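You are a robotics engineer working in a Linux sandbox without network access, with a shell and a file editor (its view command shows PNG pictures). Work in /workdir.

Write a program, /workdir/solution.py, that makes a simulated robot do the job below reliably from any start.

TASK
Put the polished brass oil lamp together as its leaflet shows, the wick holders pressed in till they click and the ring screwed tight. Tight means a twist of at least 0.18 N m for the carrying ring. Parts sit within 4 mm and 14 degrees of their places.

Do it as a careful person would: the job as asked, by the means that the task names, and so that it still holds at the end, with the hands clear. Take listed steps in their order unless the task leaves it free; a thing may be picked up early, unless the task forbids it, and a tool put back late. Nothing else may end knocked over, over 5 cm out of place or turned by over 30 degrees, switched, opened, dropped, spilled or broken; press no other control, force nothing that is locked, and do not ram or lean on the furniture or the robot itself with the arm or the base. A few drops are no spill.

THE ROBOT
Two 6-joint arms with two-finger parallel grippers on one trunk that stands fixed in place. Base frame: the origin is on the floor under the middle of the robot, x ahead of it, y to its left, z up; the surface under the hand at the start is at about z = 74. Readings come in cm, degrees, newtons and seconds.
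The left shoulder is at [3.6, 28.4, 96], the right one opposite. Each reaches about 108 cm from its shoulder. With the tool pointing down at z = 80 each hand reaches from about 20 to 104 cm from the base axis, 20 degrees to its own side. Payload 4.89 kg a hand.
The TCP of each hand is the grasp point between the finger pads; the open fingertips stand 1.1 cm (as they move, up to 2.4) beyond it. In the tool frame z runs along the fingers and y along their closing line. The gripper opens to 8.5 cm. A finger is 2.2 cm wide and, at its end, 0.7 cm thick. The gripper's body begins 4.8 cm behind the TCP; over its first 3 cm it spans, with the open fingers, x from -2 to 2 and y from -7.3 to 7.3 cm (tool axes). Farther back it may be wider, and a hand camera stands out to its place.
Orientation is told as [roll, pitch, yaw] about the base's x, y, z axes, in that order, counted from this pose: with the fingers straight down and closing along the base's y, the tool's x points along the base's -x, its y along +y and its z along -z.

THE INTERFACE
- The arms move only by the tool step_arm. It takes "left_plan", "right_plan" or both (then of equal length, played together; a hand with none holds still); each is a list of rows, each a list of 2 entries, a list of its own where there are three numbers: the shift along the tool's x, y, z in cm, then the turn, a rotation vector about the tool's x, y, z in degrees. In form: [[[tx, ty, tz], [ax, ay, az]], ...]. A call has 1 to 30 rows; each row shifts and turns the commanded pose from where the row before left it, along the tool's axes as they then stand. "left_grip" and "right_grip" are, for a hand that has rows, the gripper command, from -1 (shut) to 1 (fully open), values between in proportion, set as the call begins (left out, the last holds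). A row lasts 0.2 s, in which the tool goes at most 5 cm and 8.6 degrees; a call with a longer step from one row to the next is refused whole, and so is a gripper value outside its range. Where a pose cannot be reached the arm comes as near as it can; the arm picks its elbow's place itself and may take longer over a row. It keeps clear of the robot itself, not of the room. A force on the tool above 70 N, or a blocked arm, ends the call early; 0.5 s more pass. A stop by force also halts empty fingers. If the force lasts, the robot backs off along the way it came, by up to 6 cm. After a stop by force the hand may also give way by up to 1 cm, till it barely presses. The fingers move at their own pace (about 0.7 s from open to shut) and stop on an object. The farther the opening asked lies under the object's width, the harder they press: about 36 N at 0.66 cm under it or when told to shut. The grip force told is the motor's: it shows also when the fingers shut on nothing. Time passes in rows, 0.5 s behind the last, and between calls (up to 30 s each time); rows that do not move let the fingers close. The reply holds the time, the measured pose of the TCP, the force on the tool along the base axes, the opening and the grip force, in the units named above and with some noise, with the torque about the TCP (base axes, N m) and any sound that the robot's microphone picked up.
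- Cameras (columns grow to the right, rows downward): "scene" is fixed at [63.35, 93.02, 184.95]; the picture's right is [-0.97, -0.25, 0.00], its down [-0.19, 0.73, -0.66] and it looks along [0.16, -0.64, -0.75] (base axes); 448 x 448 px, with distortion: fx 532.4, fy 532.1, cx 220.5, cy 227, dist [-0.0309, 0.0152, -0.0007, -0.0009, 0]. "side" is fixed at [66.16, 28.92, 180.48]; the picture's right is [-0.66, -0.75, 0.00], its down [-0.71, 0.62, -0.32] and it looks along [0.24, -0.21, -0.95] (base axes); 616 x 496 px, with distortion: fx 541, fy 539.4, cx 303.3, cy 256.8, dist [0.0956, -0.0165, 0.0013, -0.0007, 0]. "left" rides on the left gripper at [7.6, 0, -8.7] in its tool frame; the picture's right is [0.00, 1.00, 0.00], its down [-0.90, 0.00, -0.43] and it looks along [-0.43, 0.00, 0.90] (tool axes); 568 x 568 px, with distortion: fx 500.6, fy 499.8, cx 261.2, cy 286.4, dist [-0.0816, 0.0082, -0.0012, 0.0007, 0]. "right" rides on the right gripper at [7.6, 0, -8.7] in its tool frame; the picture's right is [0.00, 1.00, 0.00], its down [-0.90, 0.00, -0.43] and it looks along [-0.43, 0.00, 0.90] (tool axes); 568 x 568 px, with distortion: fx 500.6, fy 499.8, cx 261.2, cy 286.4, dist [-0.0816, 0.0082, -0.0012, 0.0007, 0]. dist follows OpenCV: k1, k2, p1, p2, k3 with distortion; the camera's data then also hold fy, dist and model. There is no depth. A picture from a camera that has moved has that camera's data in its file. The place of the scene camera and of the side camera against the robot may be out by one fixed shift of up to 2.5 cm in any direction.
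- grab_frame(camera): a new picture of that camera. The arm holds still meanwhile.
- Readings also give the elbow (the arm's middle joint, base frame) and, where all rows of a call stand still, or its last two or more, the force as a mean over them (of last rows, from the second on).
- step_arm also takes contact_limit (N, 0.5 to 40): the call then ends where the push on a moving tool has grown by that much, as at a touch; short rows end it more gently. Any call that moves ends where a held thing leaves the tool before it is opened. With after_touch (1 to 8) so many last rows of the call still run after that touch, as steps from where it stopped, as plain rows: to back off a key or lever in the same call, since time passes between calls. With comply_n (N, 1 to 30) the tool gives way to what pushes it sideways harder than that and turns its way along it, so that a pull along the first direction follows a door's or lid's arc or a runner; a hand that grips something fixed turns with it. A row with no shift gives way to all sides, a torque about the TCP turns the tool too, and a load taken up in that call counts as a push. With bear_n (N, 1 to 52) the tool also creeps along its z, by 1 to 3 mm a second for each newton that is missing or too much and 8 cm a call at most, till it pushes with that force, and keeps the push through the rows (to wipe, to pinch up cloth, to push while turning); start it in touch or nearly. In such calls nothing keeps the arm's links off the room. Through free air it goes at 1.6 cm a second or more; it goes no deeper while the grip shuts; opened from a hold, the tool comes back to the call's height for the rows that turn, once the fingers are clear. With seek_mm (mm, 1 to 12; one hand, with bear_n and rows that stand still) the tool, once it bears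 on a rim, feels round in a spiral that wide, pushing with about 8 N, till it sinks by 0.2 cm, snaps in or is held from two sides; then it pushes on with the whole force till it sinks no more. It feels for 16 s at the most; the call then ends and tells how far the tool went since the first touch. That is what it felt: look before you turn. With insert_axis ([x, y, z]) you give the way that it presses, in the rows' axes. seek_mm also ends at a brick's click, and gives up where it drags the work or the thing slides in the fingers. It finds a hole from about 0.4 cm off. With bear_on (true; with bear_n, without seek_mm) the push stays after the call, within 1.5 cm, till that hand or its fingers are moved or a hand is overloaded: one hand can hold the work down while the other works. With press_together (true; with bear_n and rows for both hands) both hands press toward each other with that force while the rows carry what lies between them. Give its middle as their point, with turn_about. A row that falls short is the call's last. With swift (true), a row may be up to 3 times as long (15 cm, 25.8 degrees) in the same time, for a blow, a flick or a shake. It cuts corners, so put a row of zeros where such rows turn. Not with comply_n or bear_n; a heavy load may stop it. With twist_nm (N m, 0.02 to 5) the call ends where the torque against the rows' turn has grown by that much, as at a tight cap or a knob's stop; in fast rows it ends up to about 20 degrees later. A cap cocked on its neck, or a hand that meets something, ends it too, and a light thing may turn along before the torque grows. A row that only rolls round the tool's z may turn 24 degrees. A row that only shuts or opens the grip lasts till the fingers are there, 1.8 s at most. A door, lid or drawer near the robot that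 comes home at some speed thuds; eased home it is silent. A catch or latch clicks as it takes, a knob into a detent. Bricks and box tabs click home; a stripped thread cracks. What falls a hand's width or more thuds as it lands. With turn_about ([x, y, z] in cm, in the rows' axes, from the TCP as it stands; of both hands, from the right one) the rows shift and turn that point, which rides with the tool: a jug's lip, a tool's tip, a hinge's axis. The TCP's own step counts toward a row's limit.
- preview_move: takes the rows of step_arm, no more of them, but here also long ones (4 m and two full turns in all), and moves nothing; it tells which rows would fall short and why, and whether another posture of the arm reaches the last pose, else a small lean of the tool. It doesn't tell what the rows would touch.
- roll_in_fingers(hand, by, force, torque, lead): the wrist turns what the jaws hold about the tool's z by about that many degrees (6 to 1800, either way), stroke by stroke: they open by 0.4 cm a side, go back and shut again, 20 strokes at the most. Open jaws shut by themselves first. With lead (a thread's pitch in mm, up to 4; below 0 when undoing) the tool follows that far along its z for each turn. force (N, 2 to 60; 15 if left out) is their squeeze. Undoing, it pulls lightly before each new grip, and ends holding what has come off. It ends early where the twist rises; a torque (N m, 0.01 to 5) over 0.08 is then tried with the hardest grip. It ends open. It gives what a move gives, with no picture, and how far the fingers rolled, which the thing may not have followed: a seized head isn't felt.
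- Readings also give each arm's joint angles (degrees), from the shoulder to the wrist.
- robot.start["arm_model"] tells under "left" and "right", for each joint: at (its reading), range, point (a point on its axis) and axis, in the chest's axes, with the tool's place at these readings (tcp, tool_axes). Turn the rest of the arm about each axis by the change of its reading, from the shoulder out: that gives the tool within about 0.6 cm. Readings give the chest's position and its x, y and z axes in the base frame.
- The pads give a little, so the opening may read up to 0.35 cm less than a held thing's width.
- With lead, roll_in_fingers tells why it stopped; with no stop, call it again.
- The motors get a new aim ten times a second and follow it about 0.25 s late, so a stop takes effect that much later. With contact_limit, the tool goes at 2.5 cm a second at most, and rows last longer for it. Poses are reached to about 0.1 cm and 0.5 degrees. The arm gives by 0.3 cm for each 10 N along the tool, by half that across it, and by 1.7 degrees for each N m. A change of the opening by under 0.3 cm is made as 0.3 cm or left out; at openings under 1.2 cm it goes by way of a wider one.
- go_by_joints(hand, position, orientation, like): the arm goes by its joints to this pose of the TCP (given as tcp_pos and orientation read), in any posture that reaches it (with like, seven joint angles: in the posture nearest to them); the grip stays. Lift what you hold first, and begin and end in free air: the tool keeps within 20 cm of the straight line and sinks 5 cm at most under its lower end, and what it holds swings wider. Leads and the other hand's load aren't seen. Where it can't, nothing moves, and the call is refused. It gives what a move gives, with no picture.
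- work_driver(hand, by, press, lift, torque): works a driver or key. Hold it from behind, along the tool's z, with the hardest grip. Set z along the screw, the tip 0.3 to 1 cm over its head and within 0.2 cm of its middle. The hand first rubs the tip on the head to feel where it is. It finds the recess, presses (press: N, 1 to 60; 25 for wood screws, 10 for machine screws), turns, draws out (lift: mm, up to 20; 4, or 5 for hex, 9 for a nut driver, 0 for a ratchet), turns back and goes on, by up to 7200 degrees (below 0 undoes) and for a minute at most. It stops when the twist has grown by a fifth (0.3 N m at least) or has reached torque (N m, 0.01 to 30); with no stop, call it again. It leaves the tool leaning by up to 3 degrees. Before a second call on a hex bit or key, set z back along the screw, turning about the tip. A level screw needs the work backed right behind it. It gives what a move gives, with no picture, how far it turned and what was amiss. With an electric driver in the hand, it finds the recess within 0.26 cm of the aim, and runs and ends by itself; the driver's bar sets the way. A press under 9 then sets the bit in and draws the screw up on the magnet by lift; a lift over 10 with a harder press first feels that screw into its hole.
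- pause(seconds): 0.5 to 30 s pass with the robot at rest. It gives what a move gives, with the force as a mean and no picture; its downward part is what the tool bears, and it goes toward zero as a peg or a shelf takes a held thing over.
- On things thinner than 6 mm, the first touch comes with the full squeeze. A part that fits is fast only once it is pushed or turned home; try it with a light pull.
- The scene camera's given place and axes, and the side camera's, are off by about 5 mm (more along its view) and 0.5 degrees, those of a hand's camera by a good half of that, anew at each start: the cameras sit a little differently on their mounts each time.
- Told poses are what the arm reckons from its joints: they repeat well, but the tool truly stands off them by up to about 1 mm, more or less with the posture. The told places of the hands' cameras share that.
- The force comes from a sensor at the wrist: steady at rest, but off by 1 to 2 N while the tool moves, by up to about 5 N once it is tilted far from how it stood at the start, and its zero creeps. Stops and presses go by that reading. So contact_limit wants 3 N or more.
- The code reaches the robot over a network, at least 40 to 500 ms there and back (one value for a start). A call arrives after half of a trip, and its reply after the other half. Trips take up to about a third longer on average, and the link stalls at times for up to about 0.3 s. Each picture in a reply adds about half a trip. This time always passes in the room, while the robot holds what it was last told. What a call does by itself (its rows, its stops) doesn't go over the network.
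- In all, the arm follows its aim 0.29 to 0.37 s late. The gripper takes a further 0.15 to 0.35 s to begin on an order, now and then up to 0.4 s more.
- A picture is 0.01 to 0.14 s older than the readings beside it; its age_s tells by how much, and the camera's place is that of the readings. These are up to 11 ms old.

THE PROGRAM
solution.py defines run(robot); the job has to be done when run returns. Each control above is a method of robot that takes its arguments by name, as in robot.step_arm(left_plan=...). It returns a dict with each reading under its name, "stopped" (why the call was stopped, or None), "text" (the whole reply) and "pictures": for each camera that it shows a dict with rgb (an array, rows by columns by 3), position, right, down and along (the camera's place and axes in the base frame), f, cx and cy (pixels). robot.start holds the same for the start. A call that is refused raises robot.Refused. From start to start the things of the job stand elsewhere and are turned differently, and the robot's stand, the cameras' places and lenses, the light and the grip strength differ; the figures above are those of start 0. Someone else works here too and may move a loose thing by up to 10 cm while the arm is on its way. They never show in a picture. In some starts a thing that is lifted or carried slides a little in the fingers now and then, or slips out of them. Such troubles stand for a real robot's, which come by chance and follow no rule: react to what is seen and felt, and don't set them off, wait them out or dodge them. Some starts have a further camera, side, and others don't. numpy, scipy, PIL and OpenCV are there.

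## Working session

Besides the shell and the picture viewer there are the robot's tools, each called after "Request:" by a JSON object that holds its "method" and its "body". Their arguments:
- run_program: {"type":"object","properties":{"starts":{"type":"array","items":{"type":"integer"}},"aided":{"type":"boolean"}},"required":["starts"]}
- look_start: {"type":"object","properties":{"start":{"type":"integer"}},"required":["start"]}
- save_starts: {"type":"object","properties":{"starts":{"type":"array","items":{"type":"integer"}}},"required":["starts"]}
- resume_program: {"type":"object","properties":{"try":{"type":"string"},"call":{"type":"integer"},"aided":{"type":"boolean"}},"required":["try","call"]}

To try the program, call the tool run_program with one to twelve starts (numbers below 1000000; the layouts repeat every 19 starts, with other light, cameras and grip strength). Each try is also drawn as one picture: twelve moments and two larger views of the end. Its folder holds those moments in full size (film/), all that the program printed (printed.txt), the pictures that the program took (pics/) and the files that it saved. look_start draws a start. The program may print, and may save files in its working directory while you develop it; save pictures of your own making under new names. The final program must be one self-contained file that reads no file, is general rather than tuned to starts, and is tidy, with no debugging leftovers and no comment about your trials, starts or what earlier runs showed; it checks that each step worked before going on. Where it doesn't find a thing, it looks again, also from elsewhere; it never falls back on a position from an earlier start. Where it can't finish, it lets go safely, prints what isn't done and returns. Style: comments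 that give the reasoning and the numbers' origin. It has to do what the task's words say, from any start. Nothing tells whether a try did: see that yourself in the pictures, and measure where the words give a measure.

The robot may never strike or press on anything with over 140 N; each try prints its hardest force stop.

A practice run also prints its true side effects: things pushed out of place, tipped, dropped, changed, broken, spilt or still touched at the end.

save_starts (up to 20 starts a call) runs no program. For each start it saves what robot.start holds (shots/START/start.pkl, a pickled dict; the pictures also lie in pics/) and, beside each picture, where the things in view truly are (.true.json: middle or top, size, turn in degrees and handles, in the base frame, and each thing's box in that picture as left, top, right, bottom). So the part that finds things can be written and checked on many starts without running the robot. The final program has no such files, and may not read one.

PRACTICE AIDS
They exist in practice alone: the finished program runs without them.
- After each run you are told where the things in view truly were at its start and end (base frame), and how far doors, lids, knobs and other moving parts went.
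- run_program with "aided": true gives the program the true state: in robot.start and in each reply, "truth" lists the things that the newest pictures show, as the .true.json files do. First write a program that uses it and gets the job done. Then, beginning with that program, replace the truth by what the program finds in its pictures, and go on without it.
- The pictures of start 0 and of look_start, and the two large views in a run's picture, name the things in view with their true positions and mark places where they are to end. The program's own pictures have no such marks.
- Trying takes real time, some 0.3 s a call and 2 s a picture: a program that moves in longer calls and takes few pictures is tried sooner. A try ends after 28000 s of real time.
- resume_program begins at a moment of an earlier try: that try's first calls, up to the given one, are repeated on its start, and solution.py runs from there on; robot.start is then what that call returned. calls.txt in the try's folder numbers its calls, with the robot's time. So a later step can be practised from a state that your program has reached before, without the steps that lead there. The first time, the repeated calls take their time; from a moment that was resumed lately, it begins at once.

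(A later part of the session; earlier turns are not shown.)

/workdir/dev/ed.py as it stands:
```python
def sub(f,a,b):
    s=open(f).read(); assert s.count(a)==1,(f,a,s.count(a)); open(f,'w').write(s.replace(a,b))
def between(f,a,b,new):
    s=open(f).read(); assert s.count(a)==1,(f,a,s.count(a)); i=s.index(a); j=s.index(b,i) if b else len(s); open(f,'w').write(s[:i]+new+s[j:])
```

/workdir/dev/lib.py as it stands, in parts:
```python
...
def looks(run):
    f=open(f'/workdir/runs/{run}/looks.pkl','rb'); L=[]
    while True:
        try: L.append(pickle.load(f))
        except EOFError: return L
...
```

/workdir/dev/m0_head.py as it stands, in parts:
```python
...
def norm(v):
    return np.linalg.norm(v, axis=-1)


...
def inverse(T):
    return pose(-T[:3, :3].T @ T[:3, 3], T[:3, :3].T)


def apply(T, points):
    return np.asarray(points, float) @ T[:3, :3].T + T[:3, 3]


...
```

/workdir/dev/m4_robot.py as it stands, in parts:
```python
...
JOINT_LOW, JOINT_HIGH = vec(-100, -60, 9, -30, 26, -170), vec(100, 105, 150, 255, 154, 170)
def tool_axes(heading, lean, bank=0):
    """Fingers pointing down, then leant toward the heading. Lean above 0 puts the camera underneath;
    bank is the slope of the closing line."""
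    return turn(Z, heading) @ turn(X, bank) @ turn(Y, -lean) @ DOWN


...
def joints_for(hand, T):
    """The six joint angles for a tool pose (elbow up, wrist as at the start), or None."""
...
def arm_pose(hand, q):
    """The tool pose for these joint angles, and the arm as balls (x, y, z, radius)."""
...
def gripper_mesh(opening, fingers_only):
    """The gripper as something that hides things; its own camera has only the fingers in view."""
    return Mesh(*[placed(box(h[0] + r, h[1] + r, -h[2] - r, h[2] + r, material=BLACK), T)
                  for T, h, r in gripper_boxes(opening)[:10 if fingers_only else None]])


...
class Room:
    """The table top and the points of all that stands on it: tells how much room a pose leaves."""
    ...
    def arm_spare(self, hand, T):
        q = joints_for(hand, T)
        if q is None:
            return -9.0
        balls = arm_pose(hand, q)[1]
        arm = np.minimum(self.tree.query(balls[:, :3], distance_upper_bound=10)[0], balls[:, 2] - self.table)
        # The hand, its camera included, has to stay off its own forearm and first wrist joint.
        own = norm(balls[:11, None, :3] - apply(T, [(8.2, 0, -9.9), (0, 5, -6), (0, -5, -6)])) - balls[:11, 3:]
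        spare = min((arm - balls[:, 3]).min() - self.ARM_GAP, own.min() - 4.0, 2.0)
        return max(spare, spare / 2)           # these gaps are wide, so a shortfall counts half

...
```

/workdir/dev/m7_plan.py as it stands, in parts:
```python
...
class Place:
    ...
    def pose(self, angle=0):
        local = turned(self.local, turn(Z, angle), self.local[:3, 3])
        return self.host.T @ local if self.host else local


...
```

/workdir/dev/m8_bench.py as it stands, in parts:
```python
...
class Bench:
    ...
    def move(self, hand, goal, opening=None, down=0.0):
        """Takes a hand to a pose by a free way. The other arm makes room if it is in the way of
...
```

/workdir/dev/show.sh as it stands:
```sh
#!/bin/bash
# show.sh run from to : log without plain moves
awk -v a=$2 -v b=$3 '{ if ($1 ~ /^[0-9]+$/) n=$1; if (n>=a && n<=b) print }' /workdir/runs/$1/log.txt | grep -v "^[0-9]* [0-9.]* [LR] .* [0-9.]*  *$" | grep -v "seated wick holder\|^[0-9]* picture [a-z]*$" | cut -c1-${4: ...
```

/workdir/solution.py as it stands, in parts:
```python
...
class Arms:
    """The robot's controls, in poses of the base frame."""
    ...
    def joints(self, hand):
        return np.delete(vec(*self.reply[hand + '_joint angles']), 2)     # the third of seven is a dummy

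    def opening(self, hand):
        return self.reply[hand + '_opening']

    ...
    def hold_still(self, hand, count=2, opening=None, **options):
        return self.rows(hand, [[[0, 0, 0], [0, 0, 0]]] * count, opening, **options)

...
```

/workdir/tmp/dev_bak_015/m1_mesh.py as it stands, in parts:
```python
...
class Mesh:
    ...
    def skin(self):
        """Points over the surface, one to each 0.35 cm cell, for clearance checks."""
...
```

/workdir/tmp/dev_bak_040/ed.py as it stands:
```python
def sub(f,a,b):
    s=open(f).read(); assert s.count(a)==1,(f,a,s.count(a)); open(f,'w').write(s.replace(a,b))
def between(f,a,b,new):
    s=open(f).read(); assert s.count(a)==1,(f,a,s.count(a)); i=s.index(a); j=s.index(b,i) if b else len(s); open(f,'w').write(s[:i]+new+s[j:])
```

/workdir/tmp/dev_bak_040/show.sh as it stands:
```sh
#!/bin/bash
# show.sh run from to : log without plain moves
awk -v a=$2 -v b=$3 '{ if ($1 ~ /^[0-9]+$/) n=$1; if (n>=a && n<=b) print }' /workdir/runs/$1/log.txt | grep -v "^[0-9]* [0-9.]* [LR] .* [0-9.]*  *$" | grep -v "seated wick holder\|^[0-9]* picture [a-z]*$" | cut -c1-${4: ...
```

```bash
cd /workdir/dev; cat m8_bench.py
```

```text
# ------------------------------------------------------------------ the bench: knowing and moving

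EVERYTHING = [FOOT, *STACK, WICK, WICK, WICK, WICK, SHADE, SHADE, BLOCK, RACK]
OTHER = {'left': 'right', 'right': 'left'}
PARK = {hand: pose((48, 52 * SIDE[hand], 106), DOWN) for hand in HANDS}      # off the table's near corners
ROD_TURNS = range(45, 135, 5)        # of the square rod's four like turns, those that let the shades go on unturned
CLEARING = {hand: pose((60, 20 * SIDE[hand], 104), DOWN) for hand in HANDS}  # where the wrist can turn freely


def aimed(point, heading, dip, away):
    """The tool pose whose camera looks at the point along this heading, dipping by so much, from so far."""
    R = tool_axes(heading, 90 - dip - 25.7)
    return pose(point - R @ apply(CAMERA, away * Z), R)


def on_rod(foot, kind):
    return Place(foot, pose((0, 0, SEAT[kind])), 0 if kind is RING else kind.spin, ROD_TIP - SEAT[kind], kind is RING)


def sockets(font):
    return [Place(font, pose((x, y, SOCKET_TOP - PEG)), 0, PEG) for x in (-SOCKET, SOCKET) for y in (-SOCKET, SOCKET)]


class Bench:
    """What is known of the table, and the moves and looks that keep it up to date."""

    def __init__(self, robot):
        self.arms = Arms(robot)
        self.mounts = {hand: Mount() for hand in HANDS}
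        self.table = 74.0                      # as the task tells it; the survey refines it
        self.things, self.lamp, self.leaflet = [], [], np.zeros((0, 3))
        self.last_seen = vec(78, 0, self.table)        # where a search begins

    def all(self, kind):
        return [thing for thing in self.things if thing.kind is kind]

    def loose(self):
        return [t for t in self.things if t.kind.grips and not t.hand and t not in self.lamp]

    def middle(self):
        """The x of the strip of table that lies well in from its near edge and well within reach."""
        return self.lamp[0].T[0, 3] - 3

    def missing(self):
        """The kinds that are not accounted for. At first the shades are sought in their rack."""
        kinds = list(EVERYTHING)
        for thing in self.things:
            kinds.remove(thing.kind)
        return [FULL_RACK if kind is RACK else kind for kind in kinds if kind is not SHADE or RACK not in kinds]

    def free_places(self, kind, hosts):
        """The places for this kind on these things that no part takes up."""
        places = []
        for host in hosts:
            if host.kind is FOOT and kind in STACK[len(self.lamp) - 1:len(self.lamp)]:
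                places += [on_rod(host, kind)]
            elif host.kind is FONT and kind is WICK:
                places += sockets(host)
            elif host.kind is BRACKET and kind is SHADE:
                places += [Place(host, pose((x, 0, SLOT_TOP - TAB), turn(Z, 90)), 180, TAB) for x in (-SLOT, SLOT)]
            elif host.kind is RACK and kind is SHADE:
                places += [Place(host, local, 180, TAB) for local in IN_RACK]
        return [p for p in places if all(t.hand or norm(t.T[:3, 3] - p.pose()[:3, 3]) > 1 for t in self.all(kind))]

    def adopt(self, things):
        for thing in things:
            self.things.append(thing)
            if thing.kind is FOOT:
                thing.T = pose(thing.T[:3, 3], turn(Z, 90 + wrap(heading_of(thing.T[:3, 0]), 90)))
                self.lamp = [thing]
            elif thing.kind is FULL_RACK:
                thing.kind = RACK
                self.things += [Thing(SHADE, place.pose(), place) for place in self.free_places(SHADE, [thing])]

    def lose(self, thing):
        middle = apply(self.arms.tool(thing.hand), thing.middle) if thing.hand else thing.middle
        self.last_seen = vec(*middle[:2], self.table)
        self.things.remove(thing)
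        thing.hand = None

    def held(self, hand):
        return next((thing for thing in self.things if thing.hand == hand), None)

    def room(self, without=(), more=()):
        return Room(self.table, np.vstack([np.zeros((1, 3)), self.leaflet, *more] + [
            apply(t.T, t.kind.mesh.skin) for t in self.things if not t.hand and t not in without]))

    def look(self, hand):
        return self.arms.picture(hand, self.mounts[hand])

    def travel(self, hand, goal, room, opening=None):
        """Takes a hand to a pose if there is a free way, and tells whether there was. The fingers keep still
        on the way, for things may pass between them: they get their new opening before it or after it."""
        arms, load = self.arms, self.held(hand)
        points = apply(load.T, load.kind.mesh.skin[::3]) if load else None
        width = round(arms.opening(hand), 1)
        # A hand that touches something leaves upward, the way that it came.
        for _ in range(2):
            if room.spare(None, arms.tool(hand), width, points) < TOUCHING:
                arms.follow(hand, [shifted(arms.tool(hand), 1.5 * Z)], step=0.5, contact_limit=8)
        change = opening is not None and abs(opening - width) > 0.2
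        first = change and all(room.spare(None, arms.tool(hand), between) > 0.3
                               for between in np.linspace(width, opening, 4).round(1))
        way = find_way(room, hand, arms.tool(hand), arms.joints(hand), goal, opening if first else width, points)
        if not way:
            return False
        if first:
            arms.grip(hand, opening)
        try:
            arms.go(hand, way)
        except Short:
            return False
        if change and not first:
            arms.grip(hand, opening)
        return True

    def room_for(self, hand, margin=3.0):
        """The room with the other arm in it."""
        return self.room(more=[shell(OTHER[hand], self.arms.joints(OTHER[hand]), margin)])

    def park(self, hand):
        there = norm((self.arms.tool(hand) - PARK[hand])[:3, 3]) < 2
        return there or self.travel(hand, PARK[hand], self.room_for(hand))

    def move(self, hand, goal, opening=None, down=0.0):
        """Takes a hand to a pose by a free way. The other arm makes room if it is in the way of
        that pose or of the one so far down from it."""
        other = OTHER[hand]
        around = Room(0, shell(other, self.arms.joints(other), 3.0))
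        if min(around.spare(hand, T, FULL_OPEN) for T in (goal, shifted(goal, -down * Z))) > 1:
            if self.travel(hand, goal, self.room_for(hand), opening):
                return
        if not (self.park(other) or (self.park(hand) and self.park(other))):
            raise Trouble(f'the {other} hand is in the way')
        room = self.room_for(hand)
        if not (self.travel(hand, goal, room, opening)
                or (self.travel(hand, CLEARING[hand], room) and self.travel(hand, goal, room, opening))):
            raise Trouble(f'no free way for the {hand} hand')

    def look_from(self, hand, poses, room):
        """A picture from the first of these poses that an empty hand can get to, or None."""
        for T in poses:
            if room.spare(hand, T, FULL_OPEN) > 1.5:
                if np.array_equal(T, self.arms.tool(hand)) or self.travel(hand, T, room, FULL_OPEN):
                    return self.look(hand)
        return None

    def watch(self, point, worker, down):
        """A picture of the point from the idle hand, across the line of sight of the worker's own
        camera, which tells depth poorly. None if that hand finds no place."""
        arms, hand, tool = self.arms, OTHER[worker], self.arms.tool(worker)
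        postures = [arms.joints(worker), joints_for(worker, shifted(tool, -down * Z))]
        room = self.room(more=[shell(worker, q, 4.0) for q in postures if q is not None])
        lamp = np.vstack([apply(t.T, t.kind.mesh.skin) for t in self.lamp])
        brass = cKDTree(lamp)
        solid = cKDTree(np.vstack([lamp, apply(tool, gripper_mesh(round(arms.opening(worker), 1), False).skin[::3])]))
        steps = np.arange(2.5, 15, 0.7)[:, None]
        own = heading_of(point - apply(tool, CAMERA[:3, 3]))
        now = arms.tool(hand)

        def cost(T):
            camera = T @ CAMERA
            local, sight = apply(inverse(camera), point), unit(point - camera[:3, 3])
            # Nothing should hide the point, and brass shows no outline against brass.
            hidden, backed = (tree.query(point + way * steps * sight, distance_upper_bound=1)[0].min() < 0.7
                              for tree, way in ((solid, -1), (brass, 1)))
            return (abs(abs(wrap(heading_of(sight) - own, 180)) - 70) / 40 + norm(local) / 40 - sight[2] + 2 * hidden
                    + 0.8 * backed + strain(hand, T) + max(angle_between(local, Z) - 14, 0) - 0.4 * (T is now))

        options = [now] + [aimed(point, heading, dip, away) for heading in range(-150, 151, 15)
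                           for dip in (15, 25, 40) for away in (30, 38, 46)]
        ranked = sorted(((cost(T), T) for T in options), key=lambda pair: pair[0])
        return self.look_from(hand, [T for value, T in ranked[:60] if value < 6], room)

    def glance(self, point, heading, dip=62):
        """A picture of the point from about this direction, by whichever empty hand can take it, or None."""
        arms = self.arms
        for hand in sorted((h for h in HANDS if not self.held(h)), key=lambda h: norm(arms.tool(h)[:3, 3] - point)):
            poses = [aimed(point, heading + aside, dip - flatter, away) for flatter in (0, 12) for away in (38, 46)
                     for aside in (0, 25, -25)]
            poses = [T for T in poses if strain(hand, T) < 1]
            view = self.look_from(hand, poses, self.room_for(hand, 4.0))
            if poses and not view and self.park(OTHER[hand]):
                view = self.look_from(hand, poses, self.room_for(hand, 4.0))
            if view:
                return view
        return None

    def agreement(self, views):
        """The share of the lamp's outline that lies on edges in these pictures, and that of its worst part."""
        shares, counts = np.array([support(views, part, self.things) for part in self.lamp]).T
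        return (shares @ counts + 20) / (counts.sum() + 40), shares[counts >= 60].min(initial=1)

    def find_lamp(self, views, far=False):
        """The foot is loose. If these pictures don't show the lamp where it was, seeks it close by or,
        in pictures from afar, up to 11 cm around. Tells whether it was found elsewhere."""
        overall, worst = self.agreement(views)
        if worst > 0.55:
            return False
        parts = {t: t.T for t in self.lamp + [t for t in self.things if t.place and t.place.host in self.lamp]}
        # Without the bracket the lamp is all but round, and its turn can't be told.
        swing = 15 * any(part.kind is BRACKET for part in parts)
        for widely in (False, True) if far else (False,):
            if widely:
                clues = [Clue(view, [t for t in self.things if t not in parts]) for view in views]
                move = hunt(clues, self.lamp, self.lamp[0].middle, (11, 11, 0), (0, 0, 4 * swing))[0]
                for part in parts:
                    part.T = move @ part.T
            else:
                sweep(views, self.things, sliding(list(parts), 1.0, swing))
            fit(views, self.things, [sliding(list(parts), 0.3, 5)], (8, 5, 3, 2))
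            print('  find_lamp', widely, round(overall, 2), round(worst, 2), np.round(self.agreement(views), 2), (self.lamp[0].T - parts[self.lamp[0]])[:3, 3], rotvec(self.lamp[0].T[:3, :3] @ parts[self.lamp[0]][:3, :3].T))
            if self.agreement(views)[0] > max(overall + 0.08, 0.65):
                return True
            for part, T in parts.items():
                part.T = T
        return False

    def seek_lamp(self):
        """Finds the lamp anew, in pictures from afar and from several sides."""
        views = []
        for heading in (0, 60, -60, 30, -30):
            views += filter(None, [self.glance(self.lamp[0].middle, heading, 50)])
            if len(views) > 2 and (self.find_lamp(views, far=True) or self.agreement(views)[0] > 0.6):
                if all(part.kind is not BRACKET for part in self.lamp):
                    find_turn(views, self.lamp[0], self.things, ROD_TURNS)
                return
        raise Lost('the lamp is not seen where it stood')

    def is_seated(self, thing, view):
        """Whether the picture shows the part in its place, within 0.35 cm."""
        host = thing.place.host
        others = [t for t in self.things if t is not thing]
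        # The camera takes the blame for what the host seems to be off.
        fixed = Play(self.lamp if host in self.lamp else [host], np.eye(4), 0, 0)
        fit([view], others + [thing], [wobble(view, 0.15), fixed], (6, 3))
        if thing.kind is RING:
            thing.T = thing.place.pose()
            find_turn([view], thing, others, range(0, 180, 4))
        copy = Thing(thing.kind, thing.T)
        play = Play([copy], thing.T, (0.04, 0.04, 0.2), (1.5, 1.5, 3 * bool(thing.kind.spin)))
        fit([view], others, [play], (6, 3, 2))
        share, count = support([view], copy, others)
        print('  seated', thing.kind.name, (copy.T - thing.T)[:3, 3], round(share, 2), count)
        return share > 0.55 and count >= 20 and norm((copy.T - thing.T)[:3, 3]) < 0.35

    def recognise(self, views):
        """Takes note of the missing things that the last of these pictures shows. A part that slipped may
        have dropped into its place on the lamp, back into the rack, onto the table or onto something."""
        for kind in dict.fromkeys(self.missing()):
            for place in self.free_places(kind, self.lamp + self.all(RACK)):
                thing = Thing(kind, place.pose(), place)
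                if kind in self.missing() and self.is_seated(thing, views[-1]):
                    self.things.append(thing)
        # It takes a second picture to tell whether a part lies flat on the table.
        for thing in detect(views[-1:], self.things, self.missing(), self.table):
            fit(views, self.things, [sliding([thing], 0.3, 3)], (4, 2))
            shares = [share for share, count in (support([view], thing, self.things) for view in views) if count >= 20]
            print('  detected', thing.kind.name, thing.middle, np.round(shares, 2))
            if len(shares) > 1 and min(shares) > 0.68:
                self.adopt([thing])
        for kind in dict.fromkeys(self.missing()) if len(views) > 1 else ():
            thing = kind.grips and detect_anyhow(views, self.things, kind, self.table, self.leaflet)
            if thing:
                print('  anyhow', kind.name, thing.middle, angle_between(thing.T[:3, 2], Z))
                # On its thread or short of its click, a part stands a little high in its place.
                for place in self.free_places(kind, self.lamp) if thing.T[2, 2] > 0.97 else ():
                    if norm(thing.T[:3, 3] - place.pose()[:3, 3]) < (0.9 if place.screwed else 0.4):
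                        thing.place = place
                self.things.append(thing)

    def forget_moved(self, view):
        """A part that falls can knock others aside. Gives up those that this picture doesn't show
        where they were, and gives their kinds."""
        moved = []
        for thing in self.loose():
            share, count = support([view], thing, self.things)
            if share < 0.3 and count >= 25 and not thing.place:
                print('  forgot', thing.kind.name, thing.middle, round(share, 2), count)
                self.things.remove(thing)
                moved.append(thing.kind)
        return moved

    def search(self, kinds):
        """Looks for what is missing until these kinds are found: from all sides where a part was
        last seen, then all over the table."""
        spots = [vec(x, y, self.table) for x in (70, 95) for y in range(-44, 67, 22)]
        spots.sort(key=lambda spot: norm(spot - self.last_seen))
        looks = [(self.last_seen, heading, dip) for heading, dip in ((0, 62), (70, 62), (-70, 62), (-30, 40), (30, 40))]
        looks += [(spot, heading, 62) for spot in spots for heading in (-35, 35)]
        views = []
        for look in looks:
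            if not set(kinds) & set(self.missing()):
                break
            view = self.glance(*look)
            if view:
                views, kinds = views[-2:] + [view], kinds + self.forget_moved(view)
                self.recognise(views)

    def notice(self, view):
        """Takes note of parts that were moved into this view. Tells whether there were any."""
        found = detect([view], self.things, [t.kind for t in self.loose()] + self.missing(), self.table)
        for new in found:
            stale = [t for t in self.loose() if t.kind is new.kind and looks_warm(view, t, self.things)[0] < 0.8]
            if stale and new.kind not in self.missing():
                self.things.remove(min(stale, key=lambda t: norm(t.middle - new.middle)))
            if new.kind in self.missing():
                self.adopt([new])
        return bool(found)

    def survey(self):
        """Finds everything, and the errors of both cameras' mounts, from pictures taken high over the table."""
        views = []
        high = Room(self.table + 20, np.zeros((1, 3)))        # nothing that is unknown yet stands higher

        def visit(hand, T):
            while joints_for(hand, T) is None:
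                T = shifted(T, -X)
            return self.travel(hand, T, high, FULL_OPEN)

        for hand, ys in (('left', (12, 33, 54)), ('right', (2, -17, -36))):
            if not visit(OTHER[hand], PARK[OTHER[hand]]):
                raise Lost(f'the {OTHER[hand]} hand is in the way')
            stops = [pose((x, y, self.table + 30), DOWN) for x, row in ((58, ys), (80, ys[::-1])) for y in row]
            # Views from three sides tell a shifted mount from shifted things.
            for heading, dip in ((-70, 39), (60, 39), (0, 84)):
                T = aimed(vec(78, 18 * SIDE[hand], self.table + 1), heading, dip, 38)
                stops.append(shifted(T, max(self.table + 27 - T[2, 3], 0) * Z))
            own = [self.look(hand) for T in stops if visit(hand, T)]
            if not own:
                raise Lost(f'the {hand} hand can not get over the table')
            balance(own)
            views += own
        wanted = self.missing()
        large = detect(views, [], [kind for kind in wanted if kind.mesh.radius > 4], self.table)
        plays = [Play([mount], np.eye(4), 0.3, 0.3) for mount in self.mounts.values()]
        plays += [wobble(view) for view in views] + [sliding([thing], 1, 10) for thing in large]
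        fit(views, large, plays, (14, 9, 5, 3))
        for foot in [thing for thing in large if thing.kind is FOOT]:
            find_turn(views, foot, large, ROD_TURNS)
        small = detect(views, large, [kind for kind in wanted if kind.mesh.radius <= 4], self.table)
        level = Play(large + small, np.eye(4), (0, 0, 0.1), 0)
        fit(views, large + small, plays + [sliding([thing], 1, 10) for thing in small] + [level], (4, 2, 2))
        self.table += level.frame[2, 3]
        self.leaflet = find_leaflet(views, self.table)
        self.adopt(large + small)
        self.search(self.missing())
        if not self.lamp:
            raise Lost('the lamp foot is nowhere to be seen')
```

```bash
cd /workdir/dev; ls /workdir/runs/041_start209/film; cat > t_209.py <<'E'
from lib import *
run='041_start209'
L=looks(run)
for l in L:
    if l['call'] in (105,117,124):
        T=l['tools']['left']; q=joints_for('left',T); print(l['call'],T[:3,3],q)
        if q is None: continue
        _,balls=arm_pose('left',q)
        print(apply(inverse(T),balls[:13,:3]).round(1).tolist())
        for op in (3.5,5.7,8.5):
            P=apply(T,gripper_mesh(op,False).skin)
            d=norm(balls[:13,None,:3]-P)-balls[:13,3:]
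            i,j=np.unravel_index(d.argmin(),d.shape); print(op,d.min(),i,gripper_mesh(op,False).skin[j])
        print(Room(0,np.zeros((1,3))).arm_spare('left',T))
E
python3 t_209.py; python3 - <<'E'
import cv2,glob
fs=sorted(glob.glob('/workdir/runs/041_start209/film/*'))
print(fs)
E
```

```text
00_0s.png
01_19s.png
02_37s.png
03_54s.png
04_97s.png
05_125s.png
06_140s.png
07_169s.png
08_203s.png
09_239s.png
10_267s.png
11_311s.png
105 [85.48  4.39 96.24] [ 30.17  59.85  52.57 140.53 149.38  57.97]
[[-9.0, 46.8, -28.7], [-7.9, 42.5, -26.8], [-6.8, 38.1, -24.8], [-5.7, 33.7, -22.9], [-4.6, 29.4, -21.0], [-3.5, 25.0, -19.1], [-2.4, 20.6, -17.1], [-1.3, 16.3, -15.2], [-0.2, 11.9, -13.3], [-0.6, 12.2, -12.4], [1.4, 10.9, -16.3], [3.3, 9.7, -20.3], [5.3, 8.5, -24.2]]
3.5 1.9999856772599527 8 [-0.22  6.87 -7.71]
5.7 1.541368311561814 8 [-0.22  6.77 -8.45]
8.5 1.137703148636259 8 [-0.48  6.61 -9.28]
0.5317301368579788
117 [85.33  4.4  96.62] [ 30.2   59.36  52.41 138.64 149.29  59.18]
[[-8.9, 47.1, -28.3], [-7.8, 42.7, -26.4], [-6.8, 38.3, -24.5], [-5.7, 33.9, -22.7], [-4.7, 29.5, -20.8], [-3.6, 25.1, -18.9], [-2.6, 20.7, -17.0], [-1.5, 16.3, -15.2], [-0.4, 11.9, -13.3], [-0.9, 12.2, -12.4], [1.1, 11.0, -16.3], [3.1, 9.8, -20.3], [5.1, 8.6, -24.2]]
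3.5 1.9994459064557546 8 [-0.59  6.88 -7.72]
5.7 1.542115150541485 8 [-0.59  6.77 -8.46]
8.5 1.1247910127582639 8 [-1.11  6.6  -9.38]
0.5480665989543496
124 [94.73 16.63 92.86] None
['/workdir/runs/041_start209/film/00_0s.png', '/workdir/runs/041_start209/film/01_19s.png', '/workdir/runs/041_start209/film/02_37s.png', '/workdir/runs/041_start209/film/03_54s.png', '/workdir/runs/041_start209/film/04_97s.png', '/workdir/runs/041_start209/film/05_125s.png', '/workdir/runs/041_start209/film/06_140s.png', '/workdir/runs/041_start209/film/07_169s.png', '/workdir/runs/041_start209/film/08_203s.png', '/workdir/runs/041_start209/film/09_239s.png', '/workdir/runs/041_start209/film/10_267s.png', '/workdir/runs/041_start209/film/11_311s.png']
```

```bash
cd /workdir/dev; cat > x1.py <<'E'
def run(robot):
    a=Arms(robot)
    print(a.joints('left'),a.opening('left'))
    for op in (6.1,6.5,6.9,7.3,7.7,8.1,8.5):
        print(robot.preview_move(left_plan=[[[0,0,0],[0,0,0]]])['text'][:300].replace('\n',' | '))
        s=a.hold_still('left',2,op)
        r=a.reply
        print(op,a.opening('left'),a.joints('left'),r['left_tcp_pos'],r['left_force'],s,[l for l in r['text'].splitlines() if not l.startswith(('left_','right_','time','chest','stopped'))])
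        if s: break
E
cat m[0-9]_*.py x1.py > ../solution.py
```

```text
(no output)
```

Request:
{"method": "resume_program", "body": {"try": "041_start209", "call": 117, "aided": true}}

```text
start 209: the program ran to its end; ended at 296 s after 14 calls; force stops 1, the hardest at 320 N; side effects: none; picture: runs/042_start209/film.png
truly, at the start (base frame, cm): baluster middle [75.8, 8.1, 76.3], turned -89.0 degrees; drip pan middle [87.3, 26.9, 74.9], turned 92.0 degrees; shade bracket middle [88.2, 45.2, 74.7], turned 58.0 degrees; oil font middle [92.2, -17.6, 75.8], turned -51.0 degrees; font lid middle [77.5, 40.2, 76.1], turned 122.0 degrees; lamp shade middle [90.0, -29.2, 78.6], turned -90.0 degrees; lamp shade middle [90.0, -34.8, 78.6], turned -90.0 degrees; wick holder middle [75.7, 19.2, 74.7], turned 57.0 degrees; wick holder middle [79.1, -34.2, 74.7], turned 119.0 degrees; wick holder middle [74.7, 1.5, 74.7], turned -101.0 degrees; wick holder middle [87.9, -6.0, 74.7], turned 154.0 degrees; carrying ring middle [78.0, -24.2, 74.9], turned 113.0 degrees; lamp foot middle [86.0, 5.0, 83.5], turned -90.0 degrees
truly, at the end (base frame, cm): baluster middle [90.0, 6.9, 78.9], turned -150.0 degrees; drip pan middle [87.3, 26.9, 74.9], turned 92.0 degrees; shade bracket middle [88.2, 45.2, 74.7], turned 58.0 degrees; oil font middle [92.2, -17.6, 75.8], turned -51.0 degrees; font lid middle [77.5, 40.2, 76.1], turned 122.0 degrees; lamp shade middle [90.0, -29.2, 78.6], turned -90.0 degrees; lamp shade middle [90.0, -34.8, 78.6], turned -90.0 degrees; wick holder middle [75.7, 19.2, 74.7], turned 57.0 degrees; wick holder middle [79.1, -34.2, 74.7], turned 119.0 degrees; wick holder middle [74.9, 1.5, 74.8], turned -7.0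 degrees; wick holder middle [67.9, 28.0, 74.7], turned 90.0 degrees; carrying ring middle [78.0, -24.2, 74.9], turned 113.0 degrees; lamp foot middle [90.1, 6.9, 83.5], turned -67.0 degrees; oil lamp leaflet middle [117.9, 16.3, 87.3], turned -102.0 degrees
[ 30.2  59.4  52.4 138.8 149.3  59.1] 5.74
every row is in reach
6.1 6.12 [ 30.2  59.4  52.5 138.8 149.3  59.1] [85.32, 4.37, 96.57] [3.8, -0.2, -0.1] None ["left joints allow a turn about the tool's z of: [0.0, 0.0]"]
every row is in reach
6.5 6.54 [ 30.2  59.4  52.5 138.8 149.3  59.1] [85.32, 4.37, 96.57] [3.7, 0.0, -0.2] None ["left joints allow a turn about the tool's z of: [0.0, 0.0]"]
every row is in reach
6.9 6.92 [ 30.2  59.4  52.5 138.8 149.3  59.1] [85.32, 4.37, 96.57] [3.8, -0.1, -0.1] None ["left joints allow a turn about the tool's z of: [0.0, 0.0]"]
every row is in reach
7.3 7.33 [ 30.2  59.4  52.5 138.8 149.3  59.1] [85.32, 4.37, 96.57] [3.9, 0.0, 0.0] None ["left joints allow a turn about the tool's z of: [0.0, 0.0]"]
every row is in reach
7.7 7.71 [ 30.2  59.4  52.5 138.8 149.3  59.1] [85.32, 4.37, 96.57] [3.7, 0.0, -0.2] None ["left joints allow a turn about the tool's z of: [0.0, 0.0]"]
every row is in reach
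8.1 8.06 [ 30.2  59.8  52.  138.9 149.5  59.3] [85.49, 4.36, 96.44] [14.6, -4.3, -11.2] None ["left joints allow a turn about the tool's z of: [0.0, 0.0]"]
every row is in reach
8.5 7.68 [ 27.7  97.4   2.3 115.4 172.3 104.4] [91.12, 8.86, 84.29] [119.3, 81.1, -6.2] stopped in row 1 (left hand): the force on the tool passed its limit at 320 N (the readings are from after the stop); the commanded pose is now the measured one ["left joints allow a turn about the tool's z of: [160.0, -70.0]", 'stops so far: 1, the hardest at 320 N']
```

```bash
cd /workdir/dev; cat > t_self.py <<'E'
from lib import *
import re
JOINT_HIGH[4]=175
P=gripper_mesh(8.5,False).skin[::4]
rows=[]
for f in sorted(glob.glob('/workdir/runs/0[34]*_start*/log.txt')):
    run=f.split('/')[-2]; seen=set()
    for line in open(f):
        m=re.match(r'(\d+) [\d.]+ ([LR]) .*?\[([-\d.]+), ([-\d.]+), ([-\d.]+)\] h(-?\d+) l(-?\d+) F \[.*?\] \[.*?\] ([\d.]+)',line)
        if not m: continue
        hand={'L':'left','R':'right'}[m[2]]
        T=pose([float(m[i]) for i in (3,4,5)],tool_axes(float(m[6]),float(m[7])))
        key=(hand,m[6],m[7],round(T[0,3]/3),round(T[1,3]/3))
        if key in seen: continue
        seen.add(key)
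        q=joints_for(hand,T)
        if q is None: continue
        balls=arm_pose(hand,q)[1][:11]
        d=norm(apply(inverse(T),balls[:,:3])[:,None]-P)-balls[:,3:]
        i,j=np.unravel_index(d.argmin(),d.shape)
        rows.append((d.min(),run,m[1],hand,q.round(0),i,P[j].round(0),m[8]))
rows.sort(key=lambda r:r[0])
g=np.array([r[0] for r in rows]); print(len(g),len(set(r[1] for r in rows)),[(t,int((g<t).sum()),len(set(r[1] for r in rows if r[0]<t))) for t in (1.5,2,2.5,3,3.5,4,5)])
last=set()
for r in rows[:150]:
    if r[1] not in last: print(round(r[0],2),*r[1:]); last.add(r[1])
E
python3 t_self.py
```

```text
6536 56 [(1.5, 6, 1), (2, 17, 5), (2.5, 42, 10), (3, 86, 22), (3.5, 119, 30), (4, 287, 51), (5, 401, 52)]
-0.07 041_start209 118 left [ 30.  73.  35. 121. 157.  75.] 8 [-1.  7. -9.] 6.54
1.52 040_start200 535 right [  39.   74.   48.  195.  142. -166.] 10 [ -4.   4. -17.] 1.47
1.77 040_start202 424 left [ 34.  64.  77. 220. 139.   8.] 10 [  4.   4. -17.] 1.48
1.83 037_start183 458 left [ 34.  60.  80. 217. 138.   9.] 10 [  4.   4. -17.] 1.47
1.97 041_start214 405 right [ 38.  70.  66. 214. 141.   9.] 10 [  4.  -4. -15.] 1.49
2.0 040_start205 473 left [ 31.  50.  53.  84. 137. 114.] 10 [ -4.   4. -17.] 8.51
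2.17 040_start194 367 right [ 44.  76.  46. 195. 138.  12.] 10 [  4.  -4. -15.] 0.55
2.23 041_start219 413 right [ 38.  72.  51. 201. 138.   9.] 10 [  4.  -4. -15.] 1.48
2.25 041_start207 416 right [ 35.  59.  77. 215. 138.   8.] 10 [  4.  -4. -15.] 1.47
2.31 040_start196 376 left [ 28.  56.  90. 225. 131.   7.] 10 [  4.   4. -17.] 1.49
2.62 039_start185 182 left [  41.   74.   55.  175.  136. -145.] 10 [ -4.  -4. -17.] 7.99
2.73 037_start187 361 right [ 41.  70.  62. 211. 131.   7.] 10 [  3.  -4. -17.] 1.48
2.73 036_start176 369 right [ 41.  60.  64. 205. 131.   6.] 10 [  3.  -4. -17.] 1.48
2.73 037_start193 374 right [ 41.  72.  60. 213. 131.   6.] 10 [  3.  -4. -17.] 3.76
2.73 030_start157 416 right [ 41.  60.  63. 203. 131.   7.] 10 [  3.  -4. -17.] 1.47
2.74 040_start206 405 right [ 41.  70.  62. 213. 131.   6.] 10 [  3.  -4. -17.] 1.47
2.82 036_start174 383 right [ 41.  70.  62. 213. 130.   6.] 10 [  3.  -4. -17.] 1.47
2.83 040_start195 384 right [ 40.  59.  65. 204. 130.   7.] 10 [  3.  -4. -17.] 1.48
2.88 040_start201 197 left [ 31.  45.  41.  83. 129. -85.] 10 [  3.  -4. -17.] 3.9
2.88 037_start182 220 left [ 30.  44.  42.  83. 129. -86.] 10 [  3.  -4. -17.] 3.92
2.93 036_start173 183 left [  35.   44.   48.  103.  136. -105.] 8 [  4.  -4. -15.] 3.92
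2.93 037_start192 175 left [  35.   43.   50.  104.  136. -105.] 8 [  4.  -4. -15.] 3.92
3.08 040_start197 447 right [ 35.  63.  77. 216. 127.   8.] 10 [  3.  -4. -17.] 0.56
3.22 041_start208 168 right [  47.   69.   63.  176.  129. -147.] 10 [ -4.   4. -17.] 3.92
3.32 037_start189 174 right [  47.   66.   64.  173.  128. -147.] 10 [ -4.   4. -17.] 3.92
3.32 036_start170 201 right [  46.   71.   58.  172.  128. -147.] 10 [ -4.   4. -17.] 3.94
3.39 041_start217 385 right [ 35.  65.  77. 224. 123.   5.] 10 [  3.  -4. -17.] 1.48
3.41 036_start180 75 right [ 46.  50.  54. 110. 124.  79.] 10 [ -4.  -4. -17.] 8.51
3.41 040_start199 63 right [ 46.  50.  54. 110. 124.  79.] 10 [ -4.  -4. -17.] 8.5
3.42 034_start157 561 right [ 45.  44.  53. 104. 124.  78.] 10 [ -4.  -4. -17.] 8.51
3.56 041_start215 88 left [  0.  66.  46. 112. 118.  89.] 10 [ -4.   4. -17.] 4.52
3.58 037_start185 63 right [ 44.  55.  45. 107. 123.  76.] 10 [ -4.  -4. -17.] 8.53
3.6 036_start179 181 right [ 28.  60.  80. 174. 132.  44.] 10 [  3.  -4. -17.] 3.96
3.6 040_start198 179 right [ 28.  56.  81. 172. 132.  44.] 10 [  3.  -4. -17.] 3.92
3.62 036_start172 359 right [ 31.  61.  84. 226. 121.   5.] 10 [  3.  -4. -17.] 1.48
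3.68 036_start178 493 right [ 47.  58.  21.  84. 120.  80.] 10 [ -4.  -4. -17.] 2.4
3.68 041_start212 462 right [ 46.  58.  22.  85. 120.  80.] 10 [ -4.  -4. -17.] 2.39
3.68 041_start216 539 right [ 46.  58.  21.  84. 120.  80.] 10 [ -4.  -4. -17.] 2.4
```

```bash
cd /workdir/dev; sed -e 's/^P=.*/P=gripper_mesh(8.5,False).skin[::2]; P=P[(P[:,2]>-10.5)|(np.abs(P[:,0])>4.2)]/' t_self.py > t_self2.py; python3 t_self2.py | head -30
```

```text
6536 56 [(1.5, 6, 1), (2, 6, 1), (2.5, 7, 2), (3, 7, 2), (3.5, 25, 12), (4, 43, 14), (5, 132, 29)]
-0.07 041_start209 118 left [ 30.  73.  35. 121. 157.  75.] 8 [-1.  7. -9.] 6.54
2.18 040_start205 473 left [ 31.  50.  53.  84. 137. 114.] 8 [ -6.   2. -12.] 8.51
3.02 041_start214 405 right [ 38.  70.  66. 214. 141.   9.] 8 [  4.  -4. -10.] 1.49
3.11 040_start200 535 right [  39.   74.   48.  195.  142. -166.] 8 [ -3.   4. -10.] 1.47
3.25 040_start202 424 left [ 34.  64.  77. 220. 139.   8.] 8 [  4.   4. -10.] 1.48
3.28 040_start201 189 left [  36.   55.   76.  147.  136. -112.] 8 [ 2. -7. -9.] 6.24
3.28 037_start182 212 left [  36.   55.   76.  147.  136. -112.] 8 [ 2. -7. -9.] 6.23
3.35 039_start185 182 left [  41.   74.   55.  175.  136. -145.] 8 [-1. -7. -9.] 7.99
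3.45 037_start183 465 left [ 34.  65.  77. 222. 138.   8.] 8 [  4.   4. -10.] 1.47
3.46 037_start192 175 left [  35.   43.   50.  104.  136. -105.] 8 [ 2. -7. -9.] 3.92
3.46 036_start173 183 left [  35.   44.   48.  103.  136. -105.] 8 [ 2. -7. -9.] 3.92
3.48 041_start219 412 right [ 33.  63.  50. 175. 136.  21.] 8 [ 2. -7. -9.] 1.48
3.51 040_start194 349 right [ 44.  70.  48. 197. 138.   8.] 8 [  4.  -4. -10.] 1.48
3.55 041_start207 416 right [ 35.  59.  77. 215. 138.   8.] 8 [  4.  -4. -10.] 1.47
4.11 040_start198 179 right [ 28.  56.  81. 172. 132.  44.] 8 [ 1. -7. -9.] 3.92
4.11 036_start179 181 right [ 28.  60.  80. 174. 132.  44.] 8 [ 1. -7. -9.] 3.96
4.11 041_start217 172 right [ 28.  56.  81. 171. 132.  44.] 8 [ 1. -7. -9.] 3.92
4.17 040_start195 94 left [ 22.  62.  22.  72. 117. -64.] 8 [ 10.  -1. -11.] 2.47
4.36 036_start176 100 left [ 22.  61.  29.  78. 116. -65.] 8 [ 10.  -1. -11.] 2.48
4.36 037_start186 105 left [ 15.  54.  54. 100. 118. -72.] 8 [ 10.  -1. -11.] 2.49
4.36 040_start206 107 left [ 22.  62.  18.  69. 116. -66.] 8 [ 10.  -1. -11.] 2.48
4.43 037_start189 91 left [ -4.  60.  56. 107. 116. -69.] 8 [ 10.  -1. -11.] 2.49
4.44 036_start170 109 left [ -4.  57.  55. 102. 116. -69.] 8 [ 10.  -1. -11.] 4.52
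4.54 040_start196 382 left [ 28.  60.  89. 229. 131.   6.] 8 [  4.   4. -10.] 1.49
4.56 041_start208 172 right [  47.   69.   62.  174.  129. -146.] 8 [-1.  7. -9.] 3.92
4.64 037_start193 374 right [ 41.  72.  60. 213. 131.   6.] 8 [  4.  -4. -10.] 3.76
4.65 037_start187 360 right [ 41.  68.  62. 210. 131.   6.] 8 [  4.  -4. -10.] 1.48
4.68 030_start157 416 right [ 41.  60.  63. 203. 131.   7.] 8 [  4.  -4. -10.] 1.47
4.83 036_start174 383 right [ 41.  70.  62. 213. 130.   6.] 8 [  4.  -4. -10.] 1.47
```

```bash
cd /workdir/dev; python3 - <<'E'
from ed import *
sub('m4_robot.py','''        # The hand, its camera included, has to stay off its own forearm and first wrist joint.
        own = norm(balls[:11, None, :3] - apply(T, [(8.2, 0, -9.9), (0, 5, -6), (0, -5, -6)])) - balls[:11, 3:]
''','''        # Camera, plug and knuckles have to stay off the arm's own forearm and first wrist joint. The knuckles
        # count as wide open, for the robot doesn't keep clear of itself when only the fingers move.
        corners = apply(T, [(8.2, 0, -9.9), (-4.9, 0, -11.3), (0, 6.2, -8.8), (0, -6.2, -8.8)])
        own = norm(balls[:11, None, :3] - corners) - balls[:11, 3:]
''')
E
python3 t_209.py | grep -v "^\[\["; ./show.sh 041_start215 335 420 230 | grep -v "^#   seated\|press\|eased"
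```

```text
105 [85.48  4.39 96.24] [ 30.17  59.85  52.57 140.53 149.38  57.97]
3.5 1.9999856772599527 8 [-0.22  6.87 -7.71]
5.7 1.541368311561814 8 [-0.22  6.77 -8.45]
8.5 1.137703148636259 8 [-0.48  6.61 -9.28]
-1.1231769503975322
117 [85.33  4.4  96.62] [ 30.2   59.36  52.41 138.64 149.29  59.18]
3.5 1.9994459064557546 8 [-0.59  6.88 -7.72]
5.7 1.542115150541485 8 [-0.59  6.77 -8.46]
8.5 1.1247910127582639 8 [-1.11  6.6  -9.38]
-1.113853114603479
124 [94.73 16.63 92.86] None
#   twist 0.19 -97.6 0.64 
#   twist 0.22 -100.4 0.64 
#   twist 0.28 -103.5 0.64 
#   twist 0.25 -106.7 0.68 
#   twist 0.3 -109.4 0.68 
#   == state carrying ring at call 341
#   CARRY wick holder right grip 0 h32 l-12 > h47 l78 1.8 [ 61.76 -16.79  74.77] [85.09  1.1  87.07]
#   seen wick holder [0.1  0.04 0.  ] [ 0.96 84.  ]
#   down None [-0.06 -0.   -0.07]
350 picture right HELD wick holder [-0.1  -0.07 -0.02] tilt +0
#   held 1.48 [-0.08  0.05  0.11] [0.76 0.34 0.  ] (0.7373737373737373, 99)
351 770.3 R 5  [70.92, -16.15, 81.73] h32 l-12 F [0.9, -0.5, 0.0] [0.08, 0.14, -0.05] 0.0 stopped in row 5 (right hand): the held thing left the tool; the commanded pose is now the measured one 
# wick holder: stopped in row 5 (right hand): the held thing left the tool; the commanded pose is now the measured one
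353 772.2 R 1  [70.93, -16.12, 81.71] h32 l-12 F [1.14, -0.47, -0.19] [0.09, 0.19, -0.05] 0.0  ['heard: thud, thud, thud, thud']
354 773.1 R 1 {'grip': -1.0} [70.93, -16.12, 81.71] h32 l-12 F [1.15, -0.48, -0.21] [0.1, 0.2, -0.06] 0.0  ['heard: thud, thud, thud']
360 picture right OFF wick holder [160.96  79.53  73.97] tilt +0 true [-93.6, -84.7, 0.8] t90 y113.0
#   CARRY wick holder right grip 0 h-53 l-12 > h47 l78 2.7 [67.36 -5.17 74.77] [85.09  1.1  87.07]
#   seen wick holder [ 0.02 -0.03  0.  ] [ 0.96 84.  ]
```

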